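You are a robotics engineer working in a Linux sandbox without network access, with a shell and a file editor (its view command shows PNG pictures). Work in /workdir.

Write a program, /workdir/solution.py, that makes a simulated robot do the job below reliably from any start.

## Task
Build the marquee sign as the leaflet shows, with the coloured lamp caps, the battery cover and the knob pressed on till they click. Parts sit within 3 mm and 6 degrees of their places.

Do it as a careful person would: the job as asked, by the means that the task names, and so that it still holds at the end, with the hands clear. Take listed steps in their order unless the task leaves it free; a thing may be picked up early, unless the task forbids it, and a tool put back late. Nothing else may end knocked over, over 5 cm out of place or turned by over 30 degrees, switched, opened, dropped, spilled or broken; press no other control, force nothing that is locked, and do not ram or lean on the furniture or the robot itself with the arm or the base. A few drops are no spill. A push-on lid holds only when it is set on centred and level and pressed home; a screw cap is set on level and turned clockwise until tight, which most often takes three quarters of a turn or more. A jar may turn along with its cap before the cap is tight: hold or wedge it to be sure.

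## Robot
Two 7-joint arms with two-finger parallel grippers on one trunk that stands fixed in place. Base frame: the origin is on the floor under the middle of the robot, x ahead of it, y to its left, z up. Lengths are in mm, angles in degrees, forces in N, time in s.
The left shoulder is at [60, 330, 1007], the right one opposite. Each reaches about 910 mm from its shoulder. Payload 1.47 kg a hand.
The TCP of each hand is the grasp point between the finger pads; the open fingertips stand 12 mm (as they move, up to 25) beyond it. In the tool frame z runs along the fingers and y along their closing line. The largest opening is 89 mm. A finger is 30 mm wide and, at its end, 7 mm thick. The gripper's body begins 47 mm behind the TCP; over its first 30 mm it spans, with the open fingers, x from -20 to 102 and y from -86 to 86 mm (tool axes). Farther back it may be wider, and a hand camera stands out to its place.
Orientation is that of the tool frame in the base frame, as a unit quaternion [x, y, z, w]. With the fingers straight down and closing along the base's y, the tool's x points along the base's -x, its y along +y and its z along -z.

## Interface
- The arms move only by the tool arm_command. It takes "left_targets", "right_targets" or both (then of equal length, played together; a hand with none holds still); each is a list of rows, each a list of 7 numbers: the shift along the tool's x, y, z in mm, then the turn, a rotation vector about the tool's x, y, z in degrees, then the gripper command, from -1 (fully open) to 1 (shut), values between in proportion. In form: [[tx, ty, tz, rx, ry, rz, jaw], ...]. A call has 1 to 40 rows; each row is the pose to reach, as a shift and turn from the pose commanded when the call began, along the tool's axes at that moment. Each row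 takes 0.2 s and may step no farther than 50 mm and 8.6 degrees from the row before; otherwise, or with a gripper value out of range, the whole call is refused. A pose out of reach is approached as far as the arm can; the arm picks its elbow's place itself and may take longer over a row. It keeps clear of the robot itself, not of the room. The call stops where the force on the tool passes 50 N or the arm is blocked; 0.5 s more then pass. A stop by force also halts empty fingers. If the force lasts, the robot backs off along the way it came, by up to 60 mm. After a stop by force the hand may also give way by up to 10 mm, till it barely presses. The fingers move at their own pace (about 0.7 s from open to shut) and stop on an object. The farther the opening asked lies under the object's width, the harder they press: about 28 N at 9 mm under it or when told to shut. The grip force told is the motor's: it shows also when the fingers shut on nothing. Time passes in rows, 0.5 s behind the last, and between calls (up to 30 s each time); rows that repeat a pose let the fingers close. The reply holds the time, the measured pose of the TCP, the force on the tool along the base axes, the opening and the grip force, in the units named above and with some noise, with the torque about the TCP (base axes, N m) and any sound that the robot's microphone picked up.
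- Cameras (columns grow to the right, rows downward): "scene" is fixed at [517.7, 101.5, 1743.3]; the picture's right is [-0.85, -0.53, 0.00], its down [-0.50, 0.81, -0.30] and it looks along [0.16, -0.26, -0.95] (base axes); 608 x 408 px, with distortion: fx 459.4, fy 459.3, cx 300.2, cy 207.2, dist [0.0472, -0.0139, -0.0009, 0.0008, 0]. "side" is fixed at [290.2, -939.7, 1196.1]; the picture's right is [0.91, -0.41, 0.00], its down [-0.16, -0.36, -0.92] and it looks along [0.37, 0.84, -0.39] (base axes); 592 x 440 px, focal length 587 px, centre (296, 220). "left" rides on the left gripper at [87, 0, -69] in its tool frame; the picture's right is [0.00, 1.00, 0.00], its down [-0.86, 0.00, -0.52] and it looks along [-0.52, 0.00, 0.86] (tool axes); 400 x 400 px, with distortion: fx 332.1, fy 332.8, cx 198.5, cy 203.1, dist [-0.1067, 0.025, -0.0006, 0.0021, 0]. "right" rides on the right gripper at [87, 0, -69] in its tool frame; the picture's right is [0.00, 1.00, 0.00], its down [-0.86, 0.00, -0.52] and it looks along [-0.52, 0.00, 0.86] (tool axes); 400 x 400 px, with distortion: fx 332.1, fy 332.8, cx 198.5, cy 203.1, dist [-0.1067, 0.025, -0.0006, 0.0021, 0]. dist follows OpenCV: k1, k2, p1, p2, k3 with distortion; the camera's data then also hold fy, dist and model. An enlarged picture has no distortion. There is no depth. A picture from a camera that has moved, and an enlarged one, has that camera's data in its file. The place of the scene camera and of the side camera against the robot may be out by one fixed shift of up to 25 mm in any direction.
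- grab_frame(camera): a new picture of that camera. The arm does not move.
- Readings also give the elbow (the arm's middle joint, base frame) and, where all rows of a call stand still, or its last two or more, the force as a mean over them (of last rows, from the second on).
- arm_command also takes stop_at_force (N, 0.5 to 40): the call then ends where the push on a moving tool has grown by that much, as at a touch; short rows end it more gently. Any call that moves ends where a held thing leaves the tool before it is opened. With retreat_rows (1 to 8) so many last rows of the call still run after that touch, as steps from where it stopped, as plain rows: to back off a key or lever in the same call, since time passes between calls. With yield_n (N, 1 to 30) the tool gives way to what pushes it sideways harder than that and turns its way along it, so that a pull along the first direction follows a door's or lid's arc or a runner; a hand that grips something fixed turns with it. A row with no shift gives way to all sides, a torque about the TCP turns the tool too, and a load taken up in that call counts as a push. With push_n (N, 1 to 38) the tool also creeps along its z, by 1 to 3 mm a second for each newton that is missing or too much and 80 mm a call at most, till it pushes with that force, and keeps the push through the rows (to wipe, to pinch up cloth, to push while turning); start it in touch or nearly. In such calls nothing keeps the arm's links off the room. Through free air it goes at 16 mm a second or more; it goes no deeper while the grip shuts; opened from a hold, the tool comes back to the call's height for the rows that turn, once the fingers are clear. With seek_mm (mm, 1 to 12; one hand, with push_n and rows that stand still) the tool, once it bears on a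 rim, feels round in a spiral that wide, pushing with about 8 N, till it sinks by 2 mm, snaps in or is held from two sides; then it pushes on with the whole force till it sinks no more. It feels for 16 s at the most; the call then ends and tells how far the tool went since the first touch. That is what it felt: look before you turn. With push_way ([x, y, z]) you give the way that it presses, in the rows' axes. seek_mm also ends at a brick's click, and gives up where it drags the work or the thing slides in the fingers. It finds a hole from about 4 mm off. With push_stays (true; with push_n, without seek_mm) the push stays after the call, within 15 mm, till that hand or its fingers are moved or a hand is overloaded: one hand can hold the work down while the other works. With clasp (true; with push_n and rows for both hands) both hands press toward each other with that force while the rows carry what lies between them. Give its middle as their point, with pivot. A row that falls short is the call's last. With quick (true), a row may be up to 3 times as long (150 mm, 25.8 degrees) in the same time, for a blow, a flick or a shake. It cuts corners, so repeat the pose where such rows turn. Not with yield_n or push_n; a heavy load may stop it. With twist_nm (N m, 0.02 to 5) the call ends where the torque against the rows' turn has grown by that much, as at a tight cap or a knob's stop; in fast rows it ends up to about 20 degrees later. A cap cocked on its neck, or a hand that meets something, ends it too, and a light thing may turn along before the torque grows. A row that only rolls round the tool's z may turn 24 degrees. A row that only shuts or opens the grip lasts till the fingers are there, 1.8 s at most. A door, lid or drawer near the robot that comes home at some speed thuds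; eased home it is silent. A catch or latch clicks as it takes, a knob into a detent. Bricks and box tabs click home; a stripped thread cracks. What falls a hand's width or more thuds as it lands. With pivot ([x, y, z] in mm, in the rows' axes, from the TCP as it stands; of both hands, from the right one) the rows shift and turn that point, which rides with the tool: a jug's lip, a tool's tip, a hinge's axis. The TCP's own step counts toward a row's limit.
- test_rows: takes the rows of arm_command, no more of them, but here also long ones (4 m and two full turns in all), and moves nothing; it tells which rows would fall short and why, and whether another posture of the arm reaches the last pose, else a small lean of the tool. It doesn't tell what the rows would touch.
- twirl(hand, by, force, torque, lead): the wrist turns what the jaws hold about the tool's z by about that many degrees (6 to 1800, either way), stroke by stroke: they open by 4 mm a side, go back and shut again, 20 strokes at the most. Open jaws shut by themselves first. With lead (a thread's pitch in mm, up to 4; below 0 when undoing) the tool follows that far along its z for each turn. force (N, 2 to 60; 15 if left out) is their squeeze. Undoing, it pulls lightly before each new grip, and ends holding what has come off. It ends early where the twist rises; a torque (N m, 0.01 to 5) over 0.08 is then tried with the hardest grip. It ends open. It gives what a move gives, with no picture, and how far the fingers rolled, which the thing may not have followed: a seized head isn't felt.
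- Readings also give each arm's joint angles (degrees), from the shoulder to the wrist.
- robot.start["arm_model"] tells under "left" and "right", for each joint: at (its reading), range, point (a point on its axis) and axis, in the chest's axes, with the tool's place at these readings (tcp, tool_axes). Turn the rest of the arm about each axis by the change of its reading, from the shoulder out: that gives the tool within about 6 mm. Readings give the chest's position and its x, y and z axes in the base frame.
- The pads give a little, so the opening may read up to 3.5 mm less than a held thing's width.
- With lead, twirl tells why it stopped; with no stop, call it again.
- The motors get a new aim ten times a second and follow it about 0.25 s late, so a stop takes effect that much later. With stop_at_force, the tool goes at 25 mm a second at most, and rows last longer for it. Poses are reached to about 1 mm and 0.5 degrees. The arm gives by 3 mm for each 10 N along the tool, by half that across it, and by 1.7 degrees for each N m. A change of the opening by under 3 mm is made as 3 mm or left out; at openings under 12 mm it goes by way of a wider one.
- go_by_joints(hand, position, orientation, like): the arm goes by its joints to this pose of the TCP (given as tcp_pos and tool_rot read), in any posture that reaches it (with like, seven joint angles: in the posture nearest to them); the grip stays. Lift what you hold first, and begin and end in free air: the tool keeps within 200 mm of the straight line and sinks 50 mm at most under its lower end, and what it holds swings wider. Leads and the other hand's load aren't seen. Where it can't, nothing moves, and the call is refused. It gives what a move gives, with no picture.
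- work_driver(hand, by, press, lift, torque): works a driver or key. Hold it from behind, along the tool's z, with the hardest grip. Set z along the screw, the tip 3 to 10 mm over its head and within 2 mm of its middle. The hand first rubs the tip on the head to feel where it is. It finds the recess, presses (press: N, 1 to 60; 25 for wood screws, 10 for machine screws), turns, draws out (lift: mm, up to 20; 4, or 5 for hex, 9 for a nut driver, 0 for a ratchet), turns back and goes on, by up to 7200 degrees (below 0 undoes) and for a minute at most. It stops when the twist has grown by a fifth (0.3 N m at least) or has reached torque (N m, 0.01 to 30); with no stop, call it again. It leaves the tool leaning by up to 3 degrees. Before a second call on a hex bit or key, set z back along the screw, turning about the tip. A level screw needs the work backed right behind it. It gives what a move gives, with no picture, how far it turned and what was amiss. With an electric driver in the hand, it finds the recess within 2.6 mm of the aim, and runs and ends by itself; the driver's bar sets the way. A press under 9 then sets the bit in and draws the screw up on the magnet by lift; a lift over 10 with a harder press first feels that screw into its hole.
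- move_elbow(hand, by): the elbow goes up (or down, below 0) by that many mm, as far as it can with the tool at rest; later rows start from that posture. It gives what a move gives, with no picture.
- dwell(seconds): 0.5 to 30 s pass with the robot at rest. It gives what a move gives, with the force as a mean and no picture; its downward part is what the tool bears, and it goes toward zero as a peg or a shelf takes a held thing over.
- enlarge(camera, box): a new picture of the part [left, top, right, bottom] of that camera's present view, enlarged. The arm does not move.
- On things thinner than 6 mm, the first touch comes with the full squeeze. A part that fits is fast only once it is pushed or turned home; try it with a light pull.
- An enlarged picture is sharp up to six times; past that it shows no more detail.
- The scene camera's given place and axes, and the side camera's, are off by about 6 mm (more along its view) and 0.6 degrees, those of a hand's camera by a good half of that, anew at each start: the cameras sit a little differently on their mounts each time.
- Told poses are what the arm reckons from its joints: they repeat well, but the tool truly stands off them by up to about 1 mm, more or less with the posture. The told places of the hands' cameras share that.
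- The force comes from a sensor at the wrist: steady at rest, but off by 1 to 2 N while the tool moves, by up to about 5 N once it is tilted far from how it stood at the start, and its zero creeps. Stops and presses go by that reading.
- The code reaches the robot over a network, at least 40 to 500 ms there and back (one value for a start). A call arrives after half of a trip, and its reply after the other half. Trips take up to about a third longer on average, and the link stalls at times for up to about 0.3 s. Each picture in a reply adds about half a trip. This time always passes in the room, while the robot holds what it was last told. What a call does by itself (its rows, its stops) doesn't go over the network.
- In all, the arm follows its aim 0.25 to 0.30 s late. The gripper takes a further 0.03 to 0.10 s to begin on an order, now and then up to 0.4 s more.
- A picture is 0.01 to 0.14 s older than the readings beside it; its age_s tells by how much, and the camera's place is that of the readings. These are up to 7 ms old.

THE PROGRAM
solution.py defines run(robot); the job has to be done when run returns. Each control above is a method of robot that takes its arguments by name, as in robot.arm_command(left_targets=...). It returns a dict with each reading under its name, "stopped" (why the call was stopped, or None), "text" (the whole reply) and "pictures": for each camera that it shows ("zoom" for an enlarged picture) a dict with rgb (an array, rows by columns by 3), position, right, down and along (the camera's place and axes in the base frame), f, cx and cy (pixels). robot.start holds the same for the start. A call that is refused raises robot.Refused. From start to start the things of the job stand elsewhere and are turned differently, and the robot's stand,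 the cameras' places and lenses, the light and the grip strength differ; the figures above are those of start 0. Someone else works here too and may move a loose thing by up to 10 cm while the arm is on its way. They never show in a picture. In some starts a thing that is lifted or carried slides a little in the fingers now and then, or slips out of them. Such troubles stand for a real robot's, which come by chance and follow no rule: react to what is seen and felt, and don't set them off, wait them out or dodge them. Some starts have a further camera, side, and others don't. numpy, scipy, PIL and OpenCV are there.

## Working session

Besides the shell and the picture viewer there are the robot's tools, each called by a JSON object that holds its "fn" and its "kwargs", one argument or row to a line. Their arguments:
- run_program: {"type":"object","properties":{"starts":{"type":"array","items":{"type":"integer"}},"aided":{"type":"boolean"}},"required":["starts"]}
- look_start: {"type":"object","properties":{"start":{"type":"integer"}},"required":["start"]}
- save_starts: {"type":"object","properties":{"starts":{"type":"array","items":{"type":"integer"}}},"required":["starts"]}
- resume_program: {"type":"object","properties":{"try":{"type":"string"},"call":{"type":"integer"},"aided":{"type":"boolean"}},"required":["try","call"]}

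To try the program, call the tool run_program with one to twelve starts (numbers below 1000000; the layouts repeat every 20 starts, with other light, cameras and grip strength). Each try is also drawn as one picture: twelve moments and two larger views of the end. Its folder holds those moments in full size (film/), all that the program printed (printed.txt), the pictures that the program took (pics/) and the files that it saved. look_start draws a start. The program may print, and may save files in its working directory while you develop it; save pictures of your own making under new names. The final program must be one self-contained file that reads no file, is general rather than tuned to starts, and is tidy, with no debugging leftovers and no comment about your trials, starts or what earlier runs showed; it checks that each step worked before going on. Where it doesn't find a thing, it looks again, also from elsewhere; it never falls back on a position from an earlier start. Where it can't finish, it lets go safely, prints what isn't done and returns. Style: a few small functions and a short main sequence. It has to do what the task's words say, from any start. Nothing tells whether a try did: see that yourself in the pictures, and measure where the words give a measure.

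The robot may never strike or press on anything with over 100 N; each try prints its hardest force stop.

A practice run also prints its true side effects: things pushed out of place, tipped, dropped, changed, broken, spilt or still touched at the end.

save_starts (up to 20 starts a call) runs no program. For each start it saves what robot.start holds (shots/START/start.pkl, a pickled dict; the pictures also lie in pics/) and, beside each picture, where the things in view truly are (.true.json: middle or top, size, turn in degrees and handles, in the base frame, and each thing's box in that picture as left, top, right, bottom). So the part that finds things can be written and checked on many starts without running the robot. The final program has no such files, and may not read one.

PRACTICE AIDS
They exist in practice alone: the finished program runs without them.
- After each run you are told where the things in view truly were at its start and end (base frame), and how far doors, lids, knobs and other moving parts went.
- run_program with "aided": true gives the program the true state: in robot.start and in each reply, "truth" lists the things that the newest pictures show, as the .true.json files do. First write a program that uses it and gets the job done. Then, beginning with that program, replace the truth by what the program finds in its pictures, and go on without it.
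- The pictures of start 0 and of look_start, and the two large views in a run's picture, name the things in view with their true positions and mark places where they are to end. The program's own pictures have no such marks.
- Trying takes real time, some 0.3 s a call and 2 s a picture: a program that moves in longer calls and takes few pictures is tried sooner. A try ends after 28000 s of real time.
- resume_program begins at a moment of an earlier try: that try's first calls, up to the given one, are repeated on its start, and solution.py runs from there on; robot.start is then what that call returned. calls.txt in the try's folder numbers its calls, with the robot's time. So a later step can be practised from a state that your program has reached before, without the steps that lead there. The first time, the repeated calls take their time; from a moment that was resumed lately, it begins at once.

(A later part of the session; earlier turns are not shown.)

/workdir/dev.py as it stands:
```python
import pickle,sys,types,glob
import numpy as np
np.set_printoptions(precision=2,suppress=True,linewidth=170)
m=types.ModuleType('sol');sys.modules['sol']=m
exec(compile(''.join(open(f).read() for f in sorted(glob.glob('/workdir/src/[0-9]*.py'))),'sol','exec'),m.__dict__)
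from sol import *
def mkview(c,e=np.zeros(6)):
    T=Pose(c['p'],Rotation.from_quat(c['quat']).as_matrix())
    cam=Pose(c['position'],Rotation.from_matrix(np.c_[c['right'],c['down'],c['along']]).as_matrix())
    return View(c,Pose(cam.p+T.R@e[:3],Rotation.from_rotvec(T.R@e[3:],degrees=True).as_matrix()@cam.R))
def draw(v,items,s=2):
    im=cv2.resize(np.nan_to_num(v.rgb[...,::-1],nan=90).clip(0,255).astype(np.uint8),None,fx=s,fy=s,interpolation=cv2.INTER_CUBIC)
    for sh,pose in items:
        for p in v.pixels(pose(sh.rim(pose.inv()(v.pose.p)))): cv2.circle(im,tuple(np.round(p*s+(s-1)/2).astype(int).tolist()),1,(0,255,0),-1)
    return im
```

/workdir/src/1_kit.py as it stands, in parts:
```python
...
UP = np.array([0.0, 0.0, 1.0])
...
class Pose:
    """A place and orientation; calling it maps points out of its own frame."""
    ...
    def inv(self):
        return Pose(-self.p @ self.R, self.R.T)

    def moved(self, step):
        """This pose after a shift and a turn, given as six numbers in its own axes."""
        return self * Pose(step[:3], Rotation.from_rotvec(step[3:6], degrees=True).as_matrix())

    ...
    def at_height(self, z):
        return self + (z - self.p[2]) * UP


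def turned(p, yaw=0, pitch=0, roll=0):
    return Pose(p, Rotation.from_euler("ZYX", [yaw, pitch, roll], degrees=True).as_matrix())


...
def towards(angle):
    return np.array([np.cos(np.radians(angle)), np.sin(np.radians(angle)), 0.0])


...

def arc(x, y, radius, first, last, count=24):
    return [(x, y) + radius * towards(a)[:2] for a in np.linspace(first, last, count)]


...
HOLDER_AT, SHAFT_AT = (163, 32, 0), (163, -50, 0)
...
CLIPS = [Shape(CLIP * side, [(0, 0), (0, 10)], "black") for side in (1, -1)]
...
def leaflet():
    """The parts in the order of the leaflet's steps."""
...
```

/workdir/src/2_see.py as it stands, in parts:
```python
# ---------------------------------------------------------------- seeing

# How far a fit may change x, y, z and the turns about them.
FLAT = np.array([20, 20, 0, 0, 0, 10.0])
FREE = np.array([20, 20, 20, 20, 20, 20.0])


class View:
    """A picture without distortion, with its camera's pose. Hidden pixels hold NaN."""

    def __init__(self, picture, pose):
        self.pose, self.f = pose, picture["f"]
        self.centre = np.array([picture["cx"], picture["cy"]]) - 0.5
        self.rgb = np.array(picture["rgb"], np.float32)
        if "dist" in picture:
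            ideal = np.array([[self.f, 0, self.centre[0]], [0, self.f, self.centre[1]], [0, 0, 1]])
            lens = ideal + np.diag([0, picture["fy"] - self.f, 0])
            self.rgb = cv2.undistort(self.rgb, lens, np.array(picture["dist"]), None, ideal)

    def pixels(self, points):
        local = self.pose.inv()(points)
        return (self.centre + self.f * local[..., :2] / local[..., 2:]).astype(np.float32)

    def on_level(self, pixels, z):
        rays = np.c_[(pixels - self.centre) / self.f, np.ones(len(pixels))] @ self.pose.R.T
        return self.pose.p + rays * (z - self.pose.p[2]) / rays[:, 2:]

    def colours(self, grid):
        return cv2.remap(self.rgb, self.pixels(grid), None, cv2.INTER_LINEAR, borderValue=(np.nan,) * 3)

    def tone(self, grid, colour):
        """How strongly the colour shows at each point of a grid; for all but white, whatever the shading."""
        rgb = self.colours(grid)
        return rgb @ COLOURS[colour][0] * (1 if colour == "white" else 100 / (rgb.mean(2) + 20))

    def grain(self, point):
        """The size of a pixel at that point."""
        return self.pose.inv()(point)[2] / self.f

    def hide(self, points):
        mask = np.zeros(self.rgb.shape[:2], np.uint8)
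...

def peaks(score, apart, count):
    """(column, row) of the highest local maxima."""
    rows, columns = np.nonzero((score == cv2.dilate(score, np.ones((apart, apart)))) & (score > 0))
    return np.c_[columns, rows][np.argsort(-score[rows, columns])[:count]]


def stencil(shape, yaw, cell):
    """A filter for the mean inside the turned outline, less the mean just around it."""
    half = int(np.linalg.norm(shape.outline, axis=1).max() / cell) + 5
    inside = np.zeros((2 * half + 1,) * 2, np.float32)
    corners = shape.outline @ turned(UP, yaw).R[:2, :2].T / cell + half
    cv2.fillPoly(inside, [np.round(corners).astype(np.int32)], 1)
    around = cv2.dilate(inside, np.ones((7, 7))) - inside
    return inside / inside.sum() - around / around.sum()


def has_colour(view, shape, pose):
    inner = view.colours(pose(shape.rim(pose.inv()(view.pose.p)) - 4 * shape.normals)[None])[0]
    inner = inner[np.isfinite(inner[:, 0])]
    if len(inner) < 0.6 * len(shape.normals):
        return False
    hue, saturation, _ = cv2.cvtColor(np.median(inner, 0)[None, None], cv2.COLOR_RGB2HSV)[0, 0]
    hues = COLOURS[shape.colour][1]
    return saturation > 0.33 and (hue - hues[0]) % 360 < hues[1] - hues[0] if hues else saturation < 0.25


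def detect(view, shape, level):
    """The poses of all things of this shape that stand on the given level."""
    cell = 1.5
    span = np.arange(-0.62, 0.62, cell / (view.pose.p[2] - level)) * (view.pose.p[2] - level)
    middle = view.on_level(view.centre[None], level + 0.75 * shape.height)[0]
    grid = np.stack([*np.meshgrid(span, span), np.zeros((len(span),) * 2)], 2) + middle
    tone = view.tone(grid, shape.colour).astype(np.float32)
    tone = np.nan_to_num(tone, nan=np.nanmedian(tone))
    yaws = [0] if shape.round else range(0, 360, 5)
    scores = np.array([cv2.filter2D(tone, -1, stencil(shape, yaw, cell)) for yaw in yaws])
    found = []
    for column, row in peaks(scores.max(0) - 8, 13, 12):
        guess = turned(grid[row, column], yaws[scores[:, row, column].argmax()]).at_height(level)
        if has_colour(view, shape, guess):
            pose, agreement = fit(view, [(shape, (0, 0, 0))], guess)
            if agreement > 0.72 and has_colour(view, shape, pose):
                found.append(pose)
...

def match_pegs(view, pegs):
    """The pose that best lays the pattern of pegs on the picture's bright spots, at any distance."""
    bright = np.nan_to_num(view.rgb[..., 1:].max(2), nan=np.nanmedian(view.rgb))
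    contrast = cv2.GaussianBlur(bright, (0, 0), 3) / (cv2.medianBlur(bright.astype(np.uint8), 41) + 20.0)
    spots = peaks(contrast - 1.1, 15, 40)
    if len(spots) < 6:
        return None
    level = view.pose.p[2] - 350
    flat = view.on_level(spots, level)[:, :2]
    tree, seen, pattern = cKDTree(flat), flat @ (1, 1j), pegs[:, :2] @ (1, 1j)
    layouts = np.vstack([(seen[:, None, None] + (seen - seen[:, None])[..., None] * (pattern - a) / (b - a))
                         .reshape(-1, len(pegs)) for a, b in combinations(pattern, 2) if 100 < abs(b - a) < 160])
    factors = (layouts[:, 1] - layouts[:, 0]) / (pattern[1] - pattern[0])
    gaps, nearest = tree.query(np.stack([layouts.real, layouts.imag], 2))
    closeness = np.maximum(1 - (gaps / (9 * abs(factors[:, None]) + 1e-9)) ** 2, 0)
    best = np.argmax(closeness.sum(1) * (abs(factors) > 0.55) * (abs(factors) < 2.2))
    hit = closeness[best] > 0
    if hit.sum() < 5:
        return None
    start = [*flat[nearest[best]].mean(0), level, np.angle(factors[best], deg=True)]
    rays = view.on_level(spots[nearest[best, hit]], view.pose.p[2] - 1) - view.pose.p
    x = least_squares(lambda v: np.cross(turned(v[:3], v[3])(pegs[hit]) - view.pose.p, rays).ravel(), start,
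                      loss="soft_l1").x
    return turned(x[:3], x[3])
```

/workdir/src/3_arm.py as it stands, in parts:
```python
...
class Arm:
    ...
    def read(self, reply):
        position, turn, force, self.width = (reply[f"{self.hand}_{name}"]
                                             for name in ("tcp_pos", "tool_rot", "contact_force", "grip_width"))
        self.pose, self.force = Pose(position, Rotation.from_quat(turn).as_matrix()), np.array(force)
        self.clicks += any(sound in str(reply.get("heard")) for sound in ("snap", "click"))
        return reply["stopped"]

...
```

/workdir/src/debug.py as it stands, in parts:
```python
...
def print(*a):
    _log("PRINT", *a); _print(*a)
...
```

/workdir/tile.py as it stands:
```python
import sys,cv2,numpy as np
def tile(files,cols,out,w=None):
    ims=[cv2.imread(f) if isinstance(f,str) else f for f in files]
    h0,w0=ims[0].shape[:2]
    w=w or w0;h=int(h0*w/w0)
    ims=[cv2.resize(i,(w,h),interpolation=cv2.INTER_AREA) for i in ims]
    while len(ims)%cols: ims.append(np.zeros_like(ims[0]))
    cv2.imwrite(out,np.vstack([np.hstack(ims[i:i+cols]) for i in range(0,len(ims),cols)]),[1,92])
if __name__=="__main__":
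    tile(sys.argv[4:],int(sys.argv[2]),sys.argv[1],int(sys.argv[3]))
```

```bash
cd /workdir; L=runs/009_start0/log.txt; grep -v "fit calibrate" $L | sed -n 1,38p | cut -c1-175; echo ...; sed -n '/battery pack found/,$p' $L | cut -c1-175; grep heard $L | awk '{print $4,$NF}' | tr '\n' ' '
```

```text
[4 8s]    fit find_board 16 [765.6, -183.2, 763.1] yaw -89.8 tilt 0.0 ag 0.94 d [0.2, 1.3, -2.5] 
[4 8s] board [765.6, -183.2, 763.1] yaw -89.8 tilt 0.0
[15 24s] calib left [1.74, 0.31, -2.3, -0.29, 0.21, -0.1] [763.6, -180.7, 763.4] yaw -89.8 tilt 0.0
[27 40s] calib right [-4.33, -0.76, -1.53, -0.32, -0.03, -0.2] [762.7, -179.5, 763.6] yaw -89.6 tilt 0.0
[31 48s] letter R found [794.7, -482.6, 743.6] yaw -89.7 tilt 0.0 [('letter r', [795.0, -484.0, 752.0], -90.0, 0)]
[34 51s]    fit pick 1 [794.6, -482.5, 743.6] yaw -89.5 tilt 0.0 ag 0.94 d [-0.1, 0.0, 0.0] [('letter r', [795.0, -484.0, 752.0], -90.0, 0)]
[36 54s]    lower False [758.5, -446.7, 774.6] [0.2, -0.4, -0.2] 32.8
[40 59s]    fit see_held 1 [728.8, -241.4, 832.4] yaw -89.7 tilt 0.3 ag 0.85 d [0.2, 0.4, 0.0] [('letter r', [729.0, -242.0, 841.0], -90.0, 0)]
[40 59s]    fit carry 16 [762.6, -178.9, 763.6] yaw -89.6 tilt 0.0 ag 1.00 d [-0.1, 0.6, 0.0] 
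[42 61s]    fit see_held 1 [762.4, -238.9, 809.5] yaw -89.4 tilt 0.3 ag 0.88 d [-0.1, -0.1, 0.0] [('letter r', [762.0, -240.0, 818.0], -90.0, 0)]
[44 66s]    lower True [726.7, -203.7, 795.2] [0.2, -0.3, -0.2] 24.0
[44 66s]    seated [-0.4, 0.1, 0.4, -0.0, -0.2, 0.1]
[54 84s] letter A found [626.9, 120.5, 743.6] yaw -89.5 tilt 0.0 [('letter a', [627.0, 120.0, 752.0], -90.0, 0)]
[57 87s]    fit pick 1 [619.9, 120.3, 743.6] yaw -98.6 tilt 0.0 ag 0.06 d [-7.0, -0.2, 0.0] []
[57 87s] PRINT TROUBLE letter A it is no longer where it was seen
[64 97s] letter B found [795.6, 118.5, 743.6] yaw -89.8 tilt 0.0 [('letter b', [795.0, 119.0, 752.0], -90.0, 0)]
[67 100s]    fit pick 1 [795.7, 118.5, 743.6] yaw -89.8 tilt 0.0 ag 1.00 d [0.0, 0.0, 0.0] [('letter b', [795.0, 119.0, 752.0], -90.0, 0)]
[72 105s]    lower False [762.1, 151.6, 776.6] [-0.1, -0.5, -0.3] 32.8
[74 108s]    STOPPED stopped in row 4 (left hand): the held thing left the tool; the commanded pose is now the measured one
[74 108s] PRINT TROUBLE letter B stopped in row 4 (left hand): the held thing left the tool; the commanded pose is now the measured one
[80 112s] yellow cap 1 found [627.1, -32.2, 743.6] yaw 0.0 tilt 0.0 [('yellow lamp cap', [627.0, -30.0, 756.0], -90.0, 0)]
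[83 115s]    fit pick 1 [626.5, -31.5, 743.6] yaw 0.0 tilt 0.0 ag 0.72 d [-0.6, 0.7, 0.0] [('yellow lamp cap', [627.0, -30.0, 756.0], -90.0, 0)]
[87 120s]    lower False [625.3, -31.1, 773.8] [-0.4, -0.2, -0.2] 32.4
[91 124s]    fit see_held 1 [783.1, 16.3, 832.6] yaw 10.3 tilt 0.0 ag 0.67 d [0.7, -1.9, 0.0] [('yellow lamp cap', [782.0, 18.0, 845.0], -80.0, 0)]
[91 124s]    fit carry 16 [764.1, -180.9, 763.6] yaw -89.8 tilt 0.0 ag 0.94 d [1.5, -2.0, 0.0] 
[93 125s]    fit see_held 1 [816.8, 4.8, 808.5] yaw 10.3 tilt 0.1 ag 0.50 d [-0.1, 0.6, 0.0] [('yellow lamp cap', [816.0, 6.0, 820.0], -80.0, 0)]
[96 129s]    lower True [814.3, 6.1, 811.5] [0.0, -0.3, 0.5] 23.6
[96 129s]    seated [-0.3, -0.2, 1.2, 0.1, -0.0, 0.1]
[102 136s]    lower True [817.0, 4.5, 834.1] [-0.1, -0.4, 0.7] 0.0
[106 140s]    heard snap [0.2, -0.3, -0.2]
[107 141s]    pressed None [22.0, 65.0, 3.0, 50.0, -4.0, 34.0, 1.0] elbow z 1083.0
[110 145s] yellow cap 2 found [571.3, -2.2, 743.6] yaw 0.0 tilt 0.0 [('yellow lamp cap', [571.0, 0.0, 756.0], -90.0, 0)]
[113 148s]    fit pick 1 [571.1, -2.0, 743.6] yaw 0.0 tilt 0.0 ag 0.89 d [-0.2, 0.2, 0.0] [('yellow lamp cap', [571.0, 0.0, 756.0], -90.0, 0)]
[116 152s]    lower False [569.6, -1.4, 774.0] [-0.5, -0.3, 0.0] 32.4
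[120 156s]    fit see_held 1 [732.5, 20.8, 832.4] yaw 0.3 tilt 0.2 ag 0.75 d [-0.3, -1.5, 0.0] [('yellow lamp cap', [732.0, 23.0, 845.0], -90.0, 0)]
[120 156s]    fit carry 16 [763.9, -180.7, 763.6] yaw -89.8 tilt 0.0 ag 0.79 d [-0.2, 0.2, 0.0] 
[122 157s]    fit see_held 1 [763.0, 5.8, 809.1] yaw 0.5 tilt 0.1 ag 0.70 d [0.2, 0.6, -0.0] [('yellow lamp cap', [762.0, 7.0, 821.0], -90.0, 0)]
[128 164s]    lower True [762.4, 6.6, 811.8] [-0.1, -0.6, 0.4] 23.6
...
[477 558s] battery pack found [659.9, -444.9, 743.6] yaw 90.4 tilt 0.0 [('battery pack', [660.0, -445.0, 753.0], -90.0, 0)]
[480 562s]    fit pick 1 [659.7, -445.5, 743.6] yaw 90.3 tilt 0.0 ag 0.82 d [-0.2, -0.6, 0.0] [('battery pack', [660.0, -445.0, 753.0], -90.0, 0)]
[486 568s]    lower False [656.9, -445.8, 776.3] [0.7, 0.4, -0.2] 35.2
[490 572s]    fit see_held 1 [761.2, -341.4, 831.1] yaw 90.9 tilt 0.1 ag 1.00 d [0.8, 0.0, -0.0] [('battery pack', [761.0, -341.0, 838.0], -90.0, 3)]
[490 572s]    fit carry 16 [762.2, -179.3, 763.6] yaw -89.7 tilt 0.0 ag 0.54 d [0.3, -0.5, 0.0] 
[493 575s]    fit find_board 16 [762.8, -179.4, 764.0] yaw -89.3 tilt 0.0 ag 0.78 d [-0.2, 5.0, 2.2] 
[493 575s] board [762.8, -179.4, 763.6] yaw -89.3 tilt 0.0
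[495 578s]    fit see_held 1 [762.5, -342.4, 831.2] yaw 90.6 tilt 0.3 ag 1.00 d [-0.2, -0.0, -0.0] [('battery pack', [762.0, -342.0, 838.0], -90.0, 3)]
[495 578s]    fit carry 16 [761.7, -179.1, 763.6] yaw -89.5 tilt 0.0 ag 0.49 d [-1.1, 0.3, 0.0] 
[498 581s]    fit find_board 16 [762.9, -179.1, 764.2] yaw -89.3 tilt 0.0 ag 0.78 d [0.5, 5.3, 0.9] 
[498 581s] board [762.9, -179.1, 763.6] yaw -89.3 tilt 0.0
[500 583s]    fit see_held 1 [763.7, -341.5, 831.1] yaw 91.1 tilt 0.3 ag 1.00 d [0.2, 0.0, 0.0] [('battery pack', [764.0, -341.0, 838.0], -89.0, 3)]
[500 583s]    fit carry 16 [762.1, -178.5, 763.6] yaw -89.7 tilt 0.0 ag 0.47 d [-0.8, 0.6, 0.0] 
[503 587s]    fit find_board 16 [763.1, -179.0, 764.0] yaw -89.3 tilt 0.0 ag 0.78 d [-0.0, 4.9, 1.8] 
[503 587s] board [763.1, -179.0, 763.6] yaw -89.3 tilt 0.0
[503 587s] PRINT TROUBLE battery pack its seat is not to be seen
[505 589s]    heard thud [0.8, 0.3, -0.2]
[508 592s] battery cover found [654.5, -520.1, 743.6] yaw 90.3 tilt 0.0 []
[511 596s]    fit pick 1 [654.9, -520.3, 743.6] yaw 90.3 tilt 0.0 ag 0.92 d [0.4, -0.2, 0.0] []
[514 599s]    lower False [650.4, -520.1, 776.6] [1.0, 0.1, -0.1] 50.8
[518 604s]    fit see_held 1 [763.1, -342.0, 831.5] yaw 90.8 tilt 0.1 ag 0.98 d [0.1, 0.2, -0.0] []
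[518 604s]    fit carry 16 [762.1, -179.2, 763.6] yaw -89.7 tilt 0.0 ag 0.87 d [-1.0, -0.2, 0.0] 
[520 605s]    fit see_held 1 [794.8, -342.5, 801.0] yaw 90.3 tilt 0.0 ag 0.98 d [-0.4, 0.1, 0.0] []
[523 610s]    lower True [790.3, -342.1, 797.3] [0.9, 0.2, 0.4] 42.0
[523 610s]    seated [0.2, 0.1, 0.9, 0.0, 0.0, -0.1]
[528 616s]    lower True [795.1, -341.9, 819.9] [0.9, 0.3, 0.7] 0.0
[533 621s]    heard snap [-0.5, 0.1, 21.7]
[534 622s]    pressed None [-0.0, 45.0, -1.0, 90.0, 2.0, 15.0, -1.0] elbow z 1178.1
[539 627s] knob found [580.1, -430.3, 743.6] yaw 0.0 tilt 0.0 []
[542 630s]    fit pick 1 [579.0, -429.9, 743.6] yaw 0.0 tilt 0.0 ag 0.64 d [-1.1, 0.4, 0.0] []
[544 633s]    lower False [577.2, -429.8, 774.4] [0.9, 0.3, 0.0] 36.4
[547 637s]    STOPPED stopped in row 4 (right hand): the held thing left the tool; the commanded pose is now the measured one
[547 637s] PRINT TROUBLE knob stopped in row 4 (right hand): the held thing left the tool; the commanded pose is now the measured one
[552 642s] wall 1253 cpu 16 views 98
snap -0.2] snap -0.3] snap -0.4] snap -0.4] snap -0.6] snap 24.7] snap 18.7] snap 19.8] snap 14.8] snap 25.4] snap 18.9] snap 20.0] snap 26.5] thud -0.2] snap 21.7] 
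```

View /workdir/runs/009_start0/film.png

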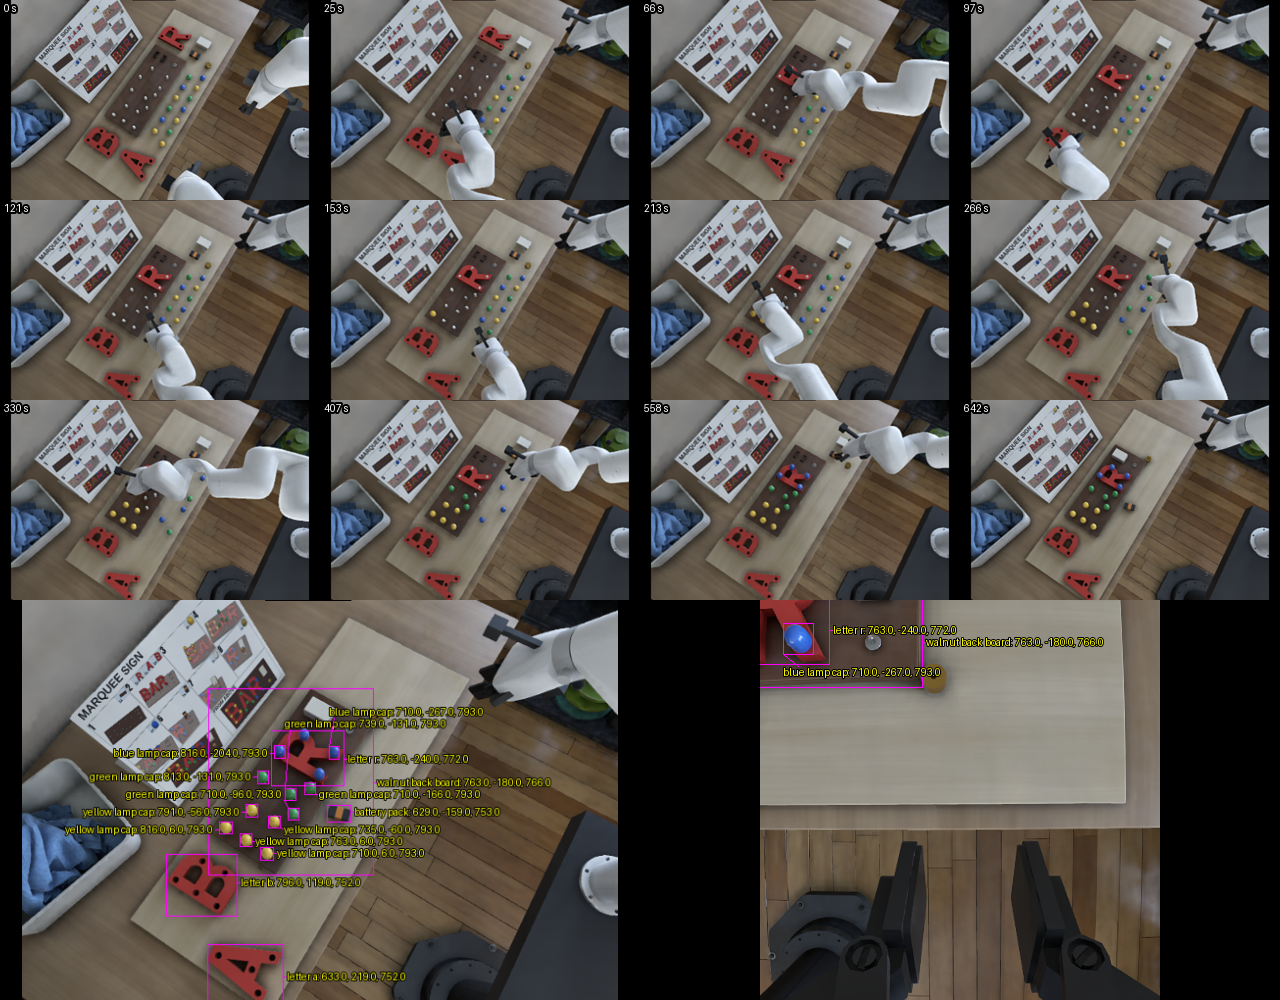

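```bash
cd /workdir; cat >> dev.py <<'EOF'
def views(run):
    out={}
    for d in pickle.load(open(glob.glob(f'/workdir/runs/{run}*/views.pkl')[0],'rb')):
        v=View.__new__(View);v.pose=Pose(*d['cam']);v.f=d['f'];v.centre=d['c'];v.rgb=d['rgb'].astype(np.float32)
        v.rgb[np.unpackbits(d['nan']).reshape(400,400)>0]=np.nan;v.tool=Pose(*d['tool']);v.w=d['w'];v.truth=d['truth'];out[d['n']]=v
    return out
EOF
cat > t3.py <<'EOF'
from dev import *
import tile
V=views('009');P=leaflet()
b=turned([762.6,-179.3,763.6],-89.7)
ims=[draw(V[490],[(c,b*Pose(HOLDER_AT)) for c in CLIPS]+[(p.shape,b*p.seat) for p in P[12:16]])]
ims.append(draw(V[83],[(P[3].shape,Pose([626.5,-31.5,743.6]))],4)[900:1400,580:1080])
ims.append(draw(V[93],[(P[3].shape,Pose([816.8,4.8,808.5]))],4)[950:1450,580:1080])
ims.append(draw(V[542],[(P[-1].shape,Pose([579.0,-429.9,743.6]))],4)[900:1400,580:1080])
ims.append(draw(V[548],[]));ims.append(draw(V[max(V)],[]));ims.append(draw(V[57],[]));ims.append(draw(V[54],[]))
tile.tile(ims,4,'v/a.jpg',380)
EOF
python3 t3.py
```

```text
(no output)
```

View /workdir/v/a.jpg

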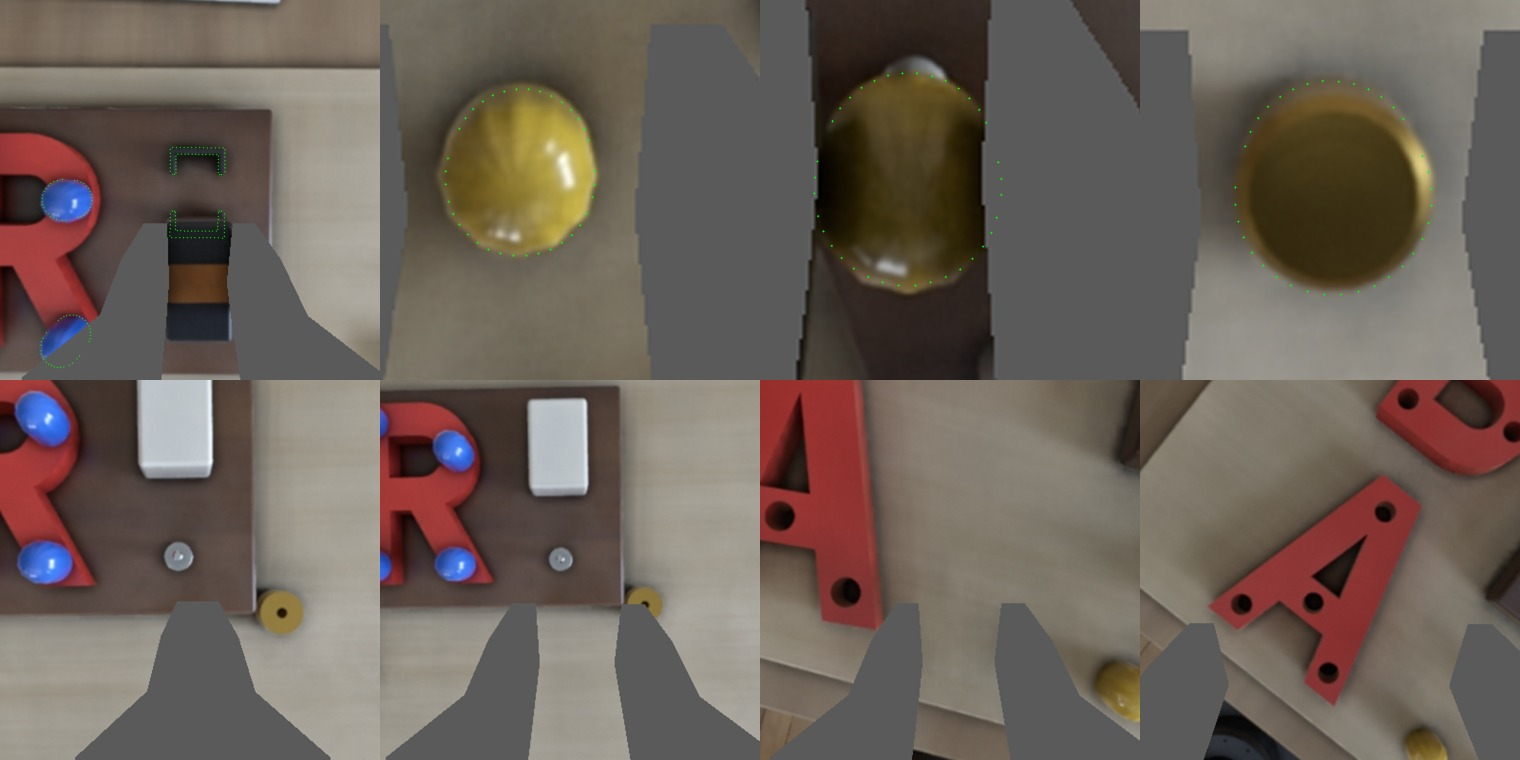

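```bash
cd /workdir; cp -r src src_v1; python3 - <<'EOF'
s=open('src/1_kit.py').read()
a=s.index('def arc(x')
s=s[:a]+'''def unit(vectors):
    return vectors / np.linalg.norm(vectors, axis=-1, keepdims=True)


def tilt(pose):
    return np.degrees(np.arccos(np.clip(pose.R[2, 2], -1, 1)))


def arc(x, y, radius, first, last, count=24):
    return [(x, y) + radius * towards(a)[:2] for a in np.linspace(first, last, count)]


def disc(radius):
    return arc(0, 0, radius, 0, 345)


def oblong(width, length):
    return np.array([(-1, -1), (1, -1), (1, 1), (-1, 1)]) * (width / 2, length / 2)


class Shape:
    """An upright solid: outlines with the material to their left, and a profile of (outward offset, height)."""

    def __init__(self, outlines, profile, colour, spacing=3):
        self.outlines, self.colour = [np.array(outline, float) for outline in outlines], colour
        corners = np.vstack(self.outlines)
        sides = np.vstack([np.roll(outline, -1, 0) for outline in self.outlines]) - corners
        counts = np.ceil(np.linalg.norm(sides, axis=1) / spacing).astype(int)
        points = np.vstack([corner + np.outer((np.arange(n) + 0.5) / n, side)
                            for corner, side, n in zip(corners, sides, counts)])
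        self.tangents = np.repeat(unit(np.c_[sides, 0 * counts]), counts, 0)
        self.skin = np.stack([np.c_[points, np.full(len(points), z)] + offset * np.cross(self.tangents, UP)
                              for offset, z in profile])
        self.points = self.skin.reshape(-1, 3)
        self.cuts = np.cumsum(counts)[np.cumsum([len(outline) for outline in outlines])[:-1] - 1]
        self.height, self.radius = profile[-1][1], np.linalg.norm(corners, axis=1).max()
        self.middle = (profile[0][1] + self.height) / 2 * UP

    def rim(self, eye):
        """Points on the silhouette for that eye, and the silhouette's outward normals."""
        rays = self.skin - eye
        outermost = np.argmax((rays * np.cross(self.tangents, UP)).sum(2) / abs(rays[..., 2]), 0)
        rim = self.skin[outermost, np.arange(len(outermost))]
        return rim, unit(np.cross(self.tangents, eye - rim))

    def inside(self):
        """Points at which its colour shows."""
        return self.skin[-1] - 6 * np.cross(self.tangents, UP)


class Lump(Shape):
    """A convex solid, which may be seen from any side."""

    def rim(self, eye):
        rays = Rotation.align_vectors([UP], [self.middle - eye])[0].apply(self.points - eye)
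        flat = rays[:, :2] / rays[:, 2:]
        hull = cv2.convexHull(flat.astype(np.float32) * 1000, returnPoints=False)[:, 0]
        hull = np.r_[hull, hull[0]]
        way = np.r_[0, np.cumsum(np.linalg.norm(np.diff(flat[hull], axis=0), axis=1))]
        share, side = np.modf(np.interp((np.arange(48) + 0.5) / 48 * way[-1], way, np.arange(len(way))))
        first, second = self.points[hull[side.astype(int)]], self.points[hull[side.astype(int) + 1]]
        rim = first + share[:, None] * (second - first)
        return rim, unit(np.cross(second - first, rim - eye))

    def inside(self):
        return self.middle + [6.5 * towards(a) for a in range(0, 360, 30)]


class Mark(Shape):
    """A flat outline that shows from one side only: a patch on a part's top, or a hole in its foot."""

    def rim(self, eye):
        side = 1 if self.height else -1
        rim, normals = super().rim(eye)
        shown = len(rim) * (side * unit(eye - self.middle)[2] > 0.2)
        return rim[:shown], normals[:shown]


# ---------------------------------------------------------------- the kit

# Per colour: what makes it stand out from mat and board, given r, g, b freed of shading and the
# brightness v; and its range of hue.
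COLOURS = {
    "red": (lambda r, g, b, v: r - 1.1 * g, (-20, 16)),
    "orange": (lambda r, g, b, v: 0.8 * r - b, (16, 38)),
    "banded": (lambda r, g, b, v: abs(b - r + 22), (16, 38)),
    "brass": (lambda r, g, b, v: 0.86 * g - b, (28, 56)),
    "yellow": (lambda r, g, b, v: 0.86 * g - b, (34, 66)),
    "green": (lambda r, g, b, v: 1.1 * g - 0.7 * r - 0.4 * b, (95, 170)),
    "blue": (lambda r, g, b, v: b - 0.86 * g, (200, 250)),
    "black": (lambda r, g, b, v: b - r, None),
    "white": (lambda r, g, b, v: b * (v + 20) / 160, None),
    "light": (lambda r, g, b, v: v, None),
    "dark": (lambda r, g, b, v: -v, None),
}

ORIGIN = np.zeros(3)
BOARD = Shape([oblong(424, 176)], [(0, -20), (0, 0)], "dark", 20)
POSTS = {"B": [(-185.4, 53.1), (-185.4, 0), (-123.8, 27.9), (-185.4, -53.1), (-119.8, -27.9)],
         "A": [(-48.2, 50), (-48.2, -24.1), (-83.5, -53.1), (-12.9, -53.1)],
         "R": [(24.8, 53.1), (88.3, 27.8), (24.8, -53.1), (87.9, -53.1)]}
HOLDER_AT, SHAFT_AT = np.array([163, 32, 0]), np.array([163, -50, 0])

POST_PROFILE = [(0, 0), (0, 15.4), (-2, 22.8), (-3.5, 25)]
POST = Shape([disc(6.35)], POST_PROFILE, "white")
POST_TIP = Shape([disc(6.35)], POST_PROFILE[1:], "white")
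SHAFT = Shape([disc(9.1)], [(0, 2.5), (-6, 2.6), (-6.5, 14)], "white")
CLIP = np.array([(16.8, 12), (16.8, 27.9), (-16.8, 27.9), (-16.8, 12),
                 (-13.8, 12), (-13.8, 24.9), (13.8, 24.9), (13.8, 12)])
HOLDER = Shape([CLIP, -CLIP], [(0, 0), (0, 10)], "black", 4)

LETTERS = {
    "B": [[(-45.4, 67.6), (-45.4, -67.6)] + arc(4.8, -27.7, 39.9, -90, 48) + arc(0.8, 27.7, 39.9, -38, 90),
          [(-21.1, 12.1), (-21.1, 43.3)] + arc(0.8, 27.7, 15.6, 90, -90, 12),
          [(-21.1, -43.3), (-21.1, -12.1)] + arc(4.8, -27.7, 15.6, 90, -90, 12)],
    "A": [[(-51.7, -67.6), (-27.2, -67.6), (-18.7, -36.3), (18.7, -36.3), (27.2, -67.6), (51.7, -67.6),
           (15.9, 67.6), (-15.9, 67.6)], [(-11.8, -11.8), (0, 33), (11.8, -11.8)]],
    "R": [[(-48.1, 67.6), (-48.1, -67.6), (-23.9, -67.6), (-23.9, -12.1), (-7.9, -12.1), (22, -67.6),
           (48.6, -67.6), (17.5, -8.7)] + arc(0, 27.7, 39.9, -62, 90),
          [(-23.9, 12.1), (-23.9, 43.3)] + arc(0, 27.7, 15.6, 90, -90, 12)],
}
DOME = [(0, 0)] + [(11.7 * (np.cos(a) - 1), 13 + 11 * np.sin(a)) for a in np.radians(range(0, 90, 14))]


@dataclass(eq=False)
class Kind:
    shape: Shape
    marks: list
    width: float         # between the fingers
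    entry: float         # how far above its seat it first meets the board's fittings
    grips: list          # (x, y, height, heading) of the places where it can be gripped; none if it is round
    turns: range         # turns in which it fits its seat
    clicks: bool = False

    @property
    def model(self):
        return [(shape, ORIGIN) for shape in [self.shape, *self.marks]]

    @property
    def small(self):
        return isinstance(self.shape, Lump)


@dataclass(eq=False)
class Part:
    name: str
    kind: Kind
    seat: np.ndarray     # its foot when home, in the frame of the board's top
    home: bool = False


def letter(name, x, grips):
    kind = Kind(Shape(LETTERS[name], [(0, 0), (0, 16)], "red", 4.6), [], 24, 25, grips, range(1))
    return Part("letter " + name, kind, np.array([x, 0, 0]))


def push_on(outline, profile, colour, hole, entry, grips=()):
    turns = range(0, 360, 180 if grips else 10)
    return Kind(Lump([outline], profile, colour), [Mark([hole], [(0, 0)], "light", 5)],
                np.ptp(outline, axis=0)[0], entry, grips, turns, clicks=True)


def caps(colour, name):
    kind = push_on(disc(11.8), DOME, colour, disc(4.8), 8.5)
    return [Part(f"{colour} cap {k}", kind, np.array([x, y, 16.5])) for k, (x, y) in enumerate(POSTS[name], 1)]


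def leaflet():
    """The parts in the order of the leaflet's steps."""
    battery = Kind(Lump([oblong(26.2, 48)], [(0, 0.5), (0, 16.5), (-1, 17.5)], "banded"),
                   [Mark([oblong(26.4, 15.6)], [(0, 17.5)], "orange")], 26.4, 10, [(0, 0, 4, 90)], range(0, 360, 180))
    cover = push_on(oblong(42, 64), [(0, 0), (0, 23.3), (-1.7, 25)], "white", oblong(36, 58), 18, [(0, 0, 4, 90)])
    knob = push_on(disc(14), [(0, 0), (0, 16), (-2, 18)], "brass", disc(3.4), 10)
    return [letter("R", 60.7, [(-36, -30, 2.5, 90), (-36, 27.7, 4.5, 90), (22, -40, 2.5, 118), (-8, 55.4, 4.5, 0)]),
            letter("A", -48.2, [(35.8, -54, 2.5, 104.8), (-35.8, -54, 2.5, 75.2)]),
            letter("B", -152.2, [(-33.3, -27.7, 4.5, 90), (-33.3, 27.7, 4.5, 90), (-5, -55.4, 4.5, 0)]),
            *caps("yellow", "B"), *caps("green", "A"), *caps("blue", "R"),
            Part("battery pack", battery, HOLDER_AT),
            Part("battery cover", cover, HOLDER_AT),
            Part("knob", knob, SHAFT_AT + 4 * UP)]


'''
open('src/1_kit.py','w').write(s)
s=open('src/2_see.py').read()
mp=s[s.index('def match_pegs'):]
pk=s[s.index('def peaks'):s.index('def stencil')]
new='''# ---------------------------------------------------------------- seeing

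# How far a fit may change x, y, z and the turns about them.
FLAT = np.array([10, 10, 0, 0, 0, 5.0])
LEVEL = np.array([10, 10, 10, 0, 0, 5.0])
FREE = np.array([10, 10, 10, 10, 10, 10.0])


class View:
    """A picture without distortion, with its camera's pose. Hidden pixels hold NaN."""

    def __init__(self, picture, pose):
        self.pose, self.f = pose, picture["f"]
        self.centre = np.array([picture["cx"], picture["cy"]]) - 0.5
        self.rgb = np.array(picture["rgb"], np.float32)
        if "dist" in picture:
            ideal = np.array([[self.f, 0, self.centre[0]], [0, self.f, self.centre[1]], [0, 0, 1]])
            lens = ideal + np.diag([0, picture["fy"] - self.f, 0])
            self.rgb = cv2.undistort(self.rgb, lens, np.array(picture["dist"]), None, ideal)

    def pixels(self, points):
        local = self.pose.inv()(points)
        return (self.centre + self.f * local[..., :2] / np.maximum(local[..., 2:], 10)).astype(np.float32)

    def on_level(self, pixels, z):
        rays = np.c_[(pixels - self.centre) / self.f, np.ones(len(pixels))] @ self.pose.R.T
        return self.pose.p + rays * (z - self.pose.p[2]) / rays[:, 2:]

    def colours(self, grid):
        return cv2.remap(self.rgb, self.pixels(grid), None, cv2.INTER_LINEAR, borderValue=(np.nan,) * 3)

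    def grain(self, point):
        """The size of a pixel at that point."""
        return max(self.pose.inv()(point)[2], 80) / self.f

    def hide(self, points):
        mask = np.zeros(self.rgb.shape[:2], np.uint8)
        cv2.fillConvexPoly(mask, cv2.convexHull(np.round(self.pixels(points)).astype(np.int32)), 1)
        self.rgb[cv2.dilate(mask, np.ones((5, 5))) > 0] = np.nan


def tone(rgb, colour):
    """How strongly the colour shows in each pixel."""
    brightness = rgb.mean(2)
    return COLOURS[colour][0](*(100 * rgb.transpose(2, 0, 1) / (brightness + 20)), brightness)


def trace(view, shape, pose, reach):
    """Seeks the edge across the visible silhouette; gives rows of point, normal and offset (NaN: no edge)."""
    rim, normals = shape.rim(pose.inv()(view.pose.p))
    if not len(rim):
        return np.zeros((0, 7))
    rim, normals, pitch = pose(rim), normals @ pose.R.T, view.grain(pose(shape.middle)) / 2
    across = np.arange(-int(reach / pitch) - 4, int(reach / pitch) + 5) * pitch
    rgb = view.colours(rim[:, None] + across[:, None] * normals[:, None])
    fall, change = (-gaussian_filter1d(values, 1.5, axis=1, order=1, mode="nearest", truncate=2.5)
                    for values in (tone(rgb, shape.colour), rgb))
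    visible = np.isfinite(fall[:, abs(across) < 2.5 * pitch]).all(1)
    edge = np.nan_to_num(np.sqrt(np.maximum(fall, 0) * np.linalg.norm(change, axis=2)))
    best = across[edge.argmax(1)]
    weight = np.maximum(edge - 0.6 * edge.max(1)[:, None], 1e-9) * (abs(across - best[:, None]) < 4.5 * pitch)
    offsets = np.where((edge.max(1) > 1.5) & (abs(best) <= reach + pitch), weight @ across / weight.sum(1), np.nan)
    return np.c_[rim, normals, offsets][visible]


def solve(slopes, offsets, scatter):
    """Least squares that pay little heed to outliers and keep each unknown to about 1."""
    x, weights = None, np.ones(len(offsets))
    for scale in np.geomspace(4, 1, 8) * scatter:
        x = np.linalg.solve(slopes.T * weights @ slopes + 0.5 * np.eye(slopes.shape[1]), slopes.T * weights @ offsets)
        weights = 1 / (1 + ((offsets - slopes @ x) / scale) ** 2) ** 2
    return x


@dataclass(eq=False)
class Fit:
    pose: Pose
    agreement: float     # the share of the visible silhouette that lies on an edge
    evidence: int        # points of the silhouette for it, less those against


def fit(views, model, pose, freedom=FLAT, axes=np.eye(3), reach=5):
    """Fits the pose of a model, which is a list of (shape, position), to the views."""
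    grain = views[0].grain(pose.p)
    for span in (reach, reach, reach * 0.7, 2.5, 2):
        edges = np.vstack([trace(view, shape, pose * Pose(at), span) for view in views for shape, at in model])
        points, normals, offsets = np.split(edges[np.isfinite(edges[:, 6])], [3, 6], axis=1)
        pivot = Pose(pose(model[0][0].middle), axes)
        slopes = np.c_[normals @ axes, np.radians(np.cross(points - pivot.p, normals)) @ axes] * freedom
        slopes = np.c_[slopes, np.full(len(points), 0.2)]  # blur and gloss shift all edges in or out
        x = solve(slopes, offsets[:, 0], span / 4 + grain / 2)
        pose = pivot.moved(x[:6] * freedom) * pivot.inv() * pose
    x[6] = np.clip(0.2 * x[6], -0.3 - grain, 0.3 + grain) / 0.2
    agreeing = np.sum(abs(offsets[:, 0] - slopes @ x) < 0.55 + 0.6 * grain)
    return Fit(pose, agreeing / max(len(edges), 20), 2 * agreeing - len(edges))


'''+pk+'''def stencil(shape, yaw, cell):
    """A filter for the mean inside the turned outline, less the mean just around it."""
    half = int(shape.radius / cell) + 5
    inside = np.zeros((2 * half + 1,) * 2, np.float32)
    turn = turned(ORIGIN, yaw).R[:2, :2]
    cv2.fillPoly(inside, [np.round(outline @ turn.T / cell + half).astype(np.int32) for outline in shape.outlines], 1)
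    around = cv2.dilate(inside, np.ones((7, 7))) - inside
    return inside / inside.sum() - around / around.sum()


def has_colour(view, shape, pose):
    inner = view.colours(pose(shape.inside())[None])[0]
    if np.isnan(inner).mean() > 0.4:
        return False
    hue, saturation, _ = cv2.cvtColor(np.nanmedian(inner, 0)[None, None], cv2.COLOR_RGB2HSV)[0, 0]
    hues = COLOURS[shape.colour][1]
    return saturation > 0.33 and (hue - hues[0]) % 360 < hues[1] - hues[0] if hues else saturation < 0.2


def spot(view, kind, level):
    """Rough poses, upright on that level, of what looks like things of this kind."""
    cell, shape = 1.5, kind.shape
    middle = view.on_level(view.centre[None], level + (shape.middle[2] if kind.small else shape.height))[0]
    half = 0.62 * np.linalg.norm(view.pose.p - middle)
    span = np.arange(-half, half, cell)
    grid = np.stack([*np.meshgrid(span, span), np.zeros((len(span),) * 2)], 2) + middle
    image = tone(view.colours(grid), shape.colour).astype(np.float32)
    image = np.nan_to_num(image, nan=np.nanmedian(image))
    yaws = range(0, 360 // len(kind.turns), 5) if kind.grips else [0]
    scores = np.array([cv2.filter2D(image, -1, stencil(shape, yaw, cell)) for yaw in yaws])
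    poses = [turned(grid[row, column], yaws[scores[:, row, column].argmax()]).at_height(level)
             for column, row in peaks(scores.max(0) - 10, int(shape.radius) | 1, 25)]
    return [pose for pose in poses if has_colour(view, shape, pose)]


'''+mp
open('src/2_see.py','w').write(new)
s=open('dev.py').read().replace("sh.rim(pose.inv()(v.pose.p)))","sh.rim(pose.inv()(v.pose.p))[0])")
open('dev.py','w').write(s)
EOF
cat > t4.py <<'EOF'
from dev import *
import tile
FINGER=Shape([oblong(6.2,16)],[(0,-15),(0,15)],"dark",1.5)
AX=np.array([[0,0,1],[1,0,0],[0,1,0.]])  # x=tool y, y=tool z, z=tool x
FM=[(FINGER,np.array([s*47.5,4.7,0])) for s in (1,-1)]
out=[];ims=[];res=[]
for f in [f'shots/{i}/start.pkl' for i in range(20)]:
    s=pickle.load(open(f,'rb'))
    for h in ('left','right'):
        v=mkview(dict(s['pictures'][h],p=s[h+'_tcp_pos'],quat=s[h+'_tool_rot']));T=Pose(s[h+'_tcp_pos'],Rotation.from_quat(s[h+'_tool_rot']).as_matrix())
        g=T*Pose(ORIGIN,AX);r=fit([v],FM,g,np.array([5,5,5,0,0,0]),T.R,7)
        out.append([*T.inv()(r.pose.p),r.agreement]);ims.append(draw(v,[(s_,r.pose*Pose(a)) for s_,a in FM],3)[740:1150])
out=np.array(out);print(out[:4],np.median(out,0),out.std(0))
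tile.tile(ims[:2],1,'v/a.jpg')
EOF
python3 t4.py
```

```text
[[ 1.14 -2.29  4.37  0.64]
 [ 0.44  3.87 -2.28  0.78]
 [ 1.89  1.23 -4.28  0.38]
 [ 0.56  2.18  1.6   0.8 ]] [ 1.07  0.11 -2.47  0.79] [2.62 1.9  3.5  0.08]
```

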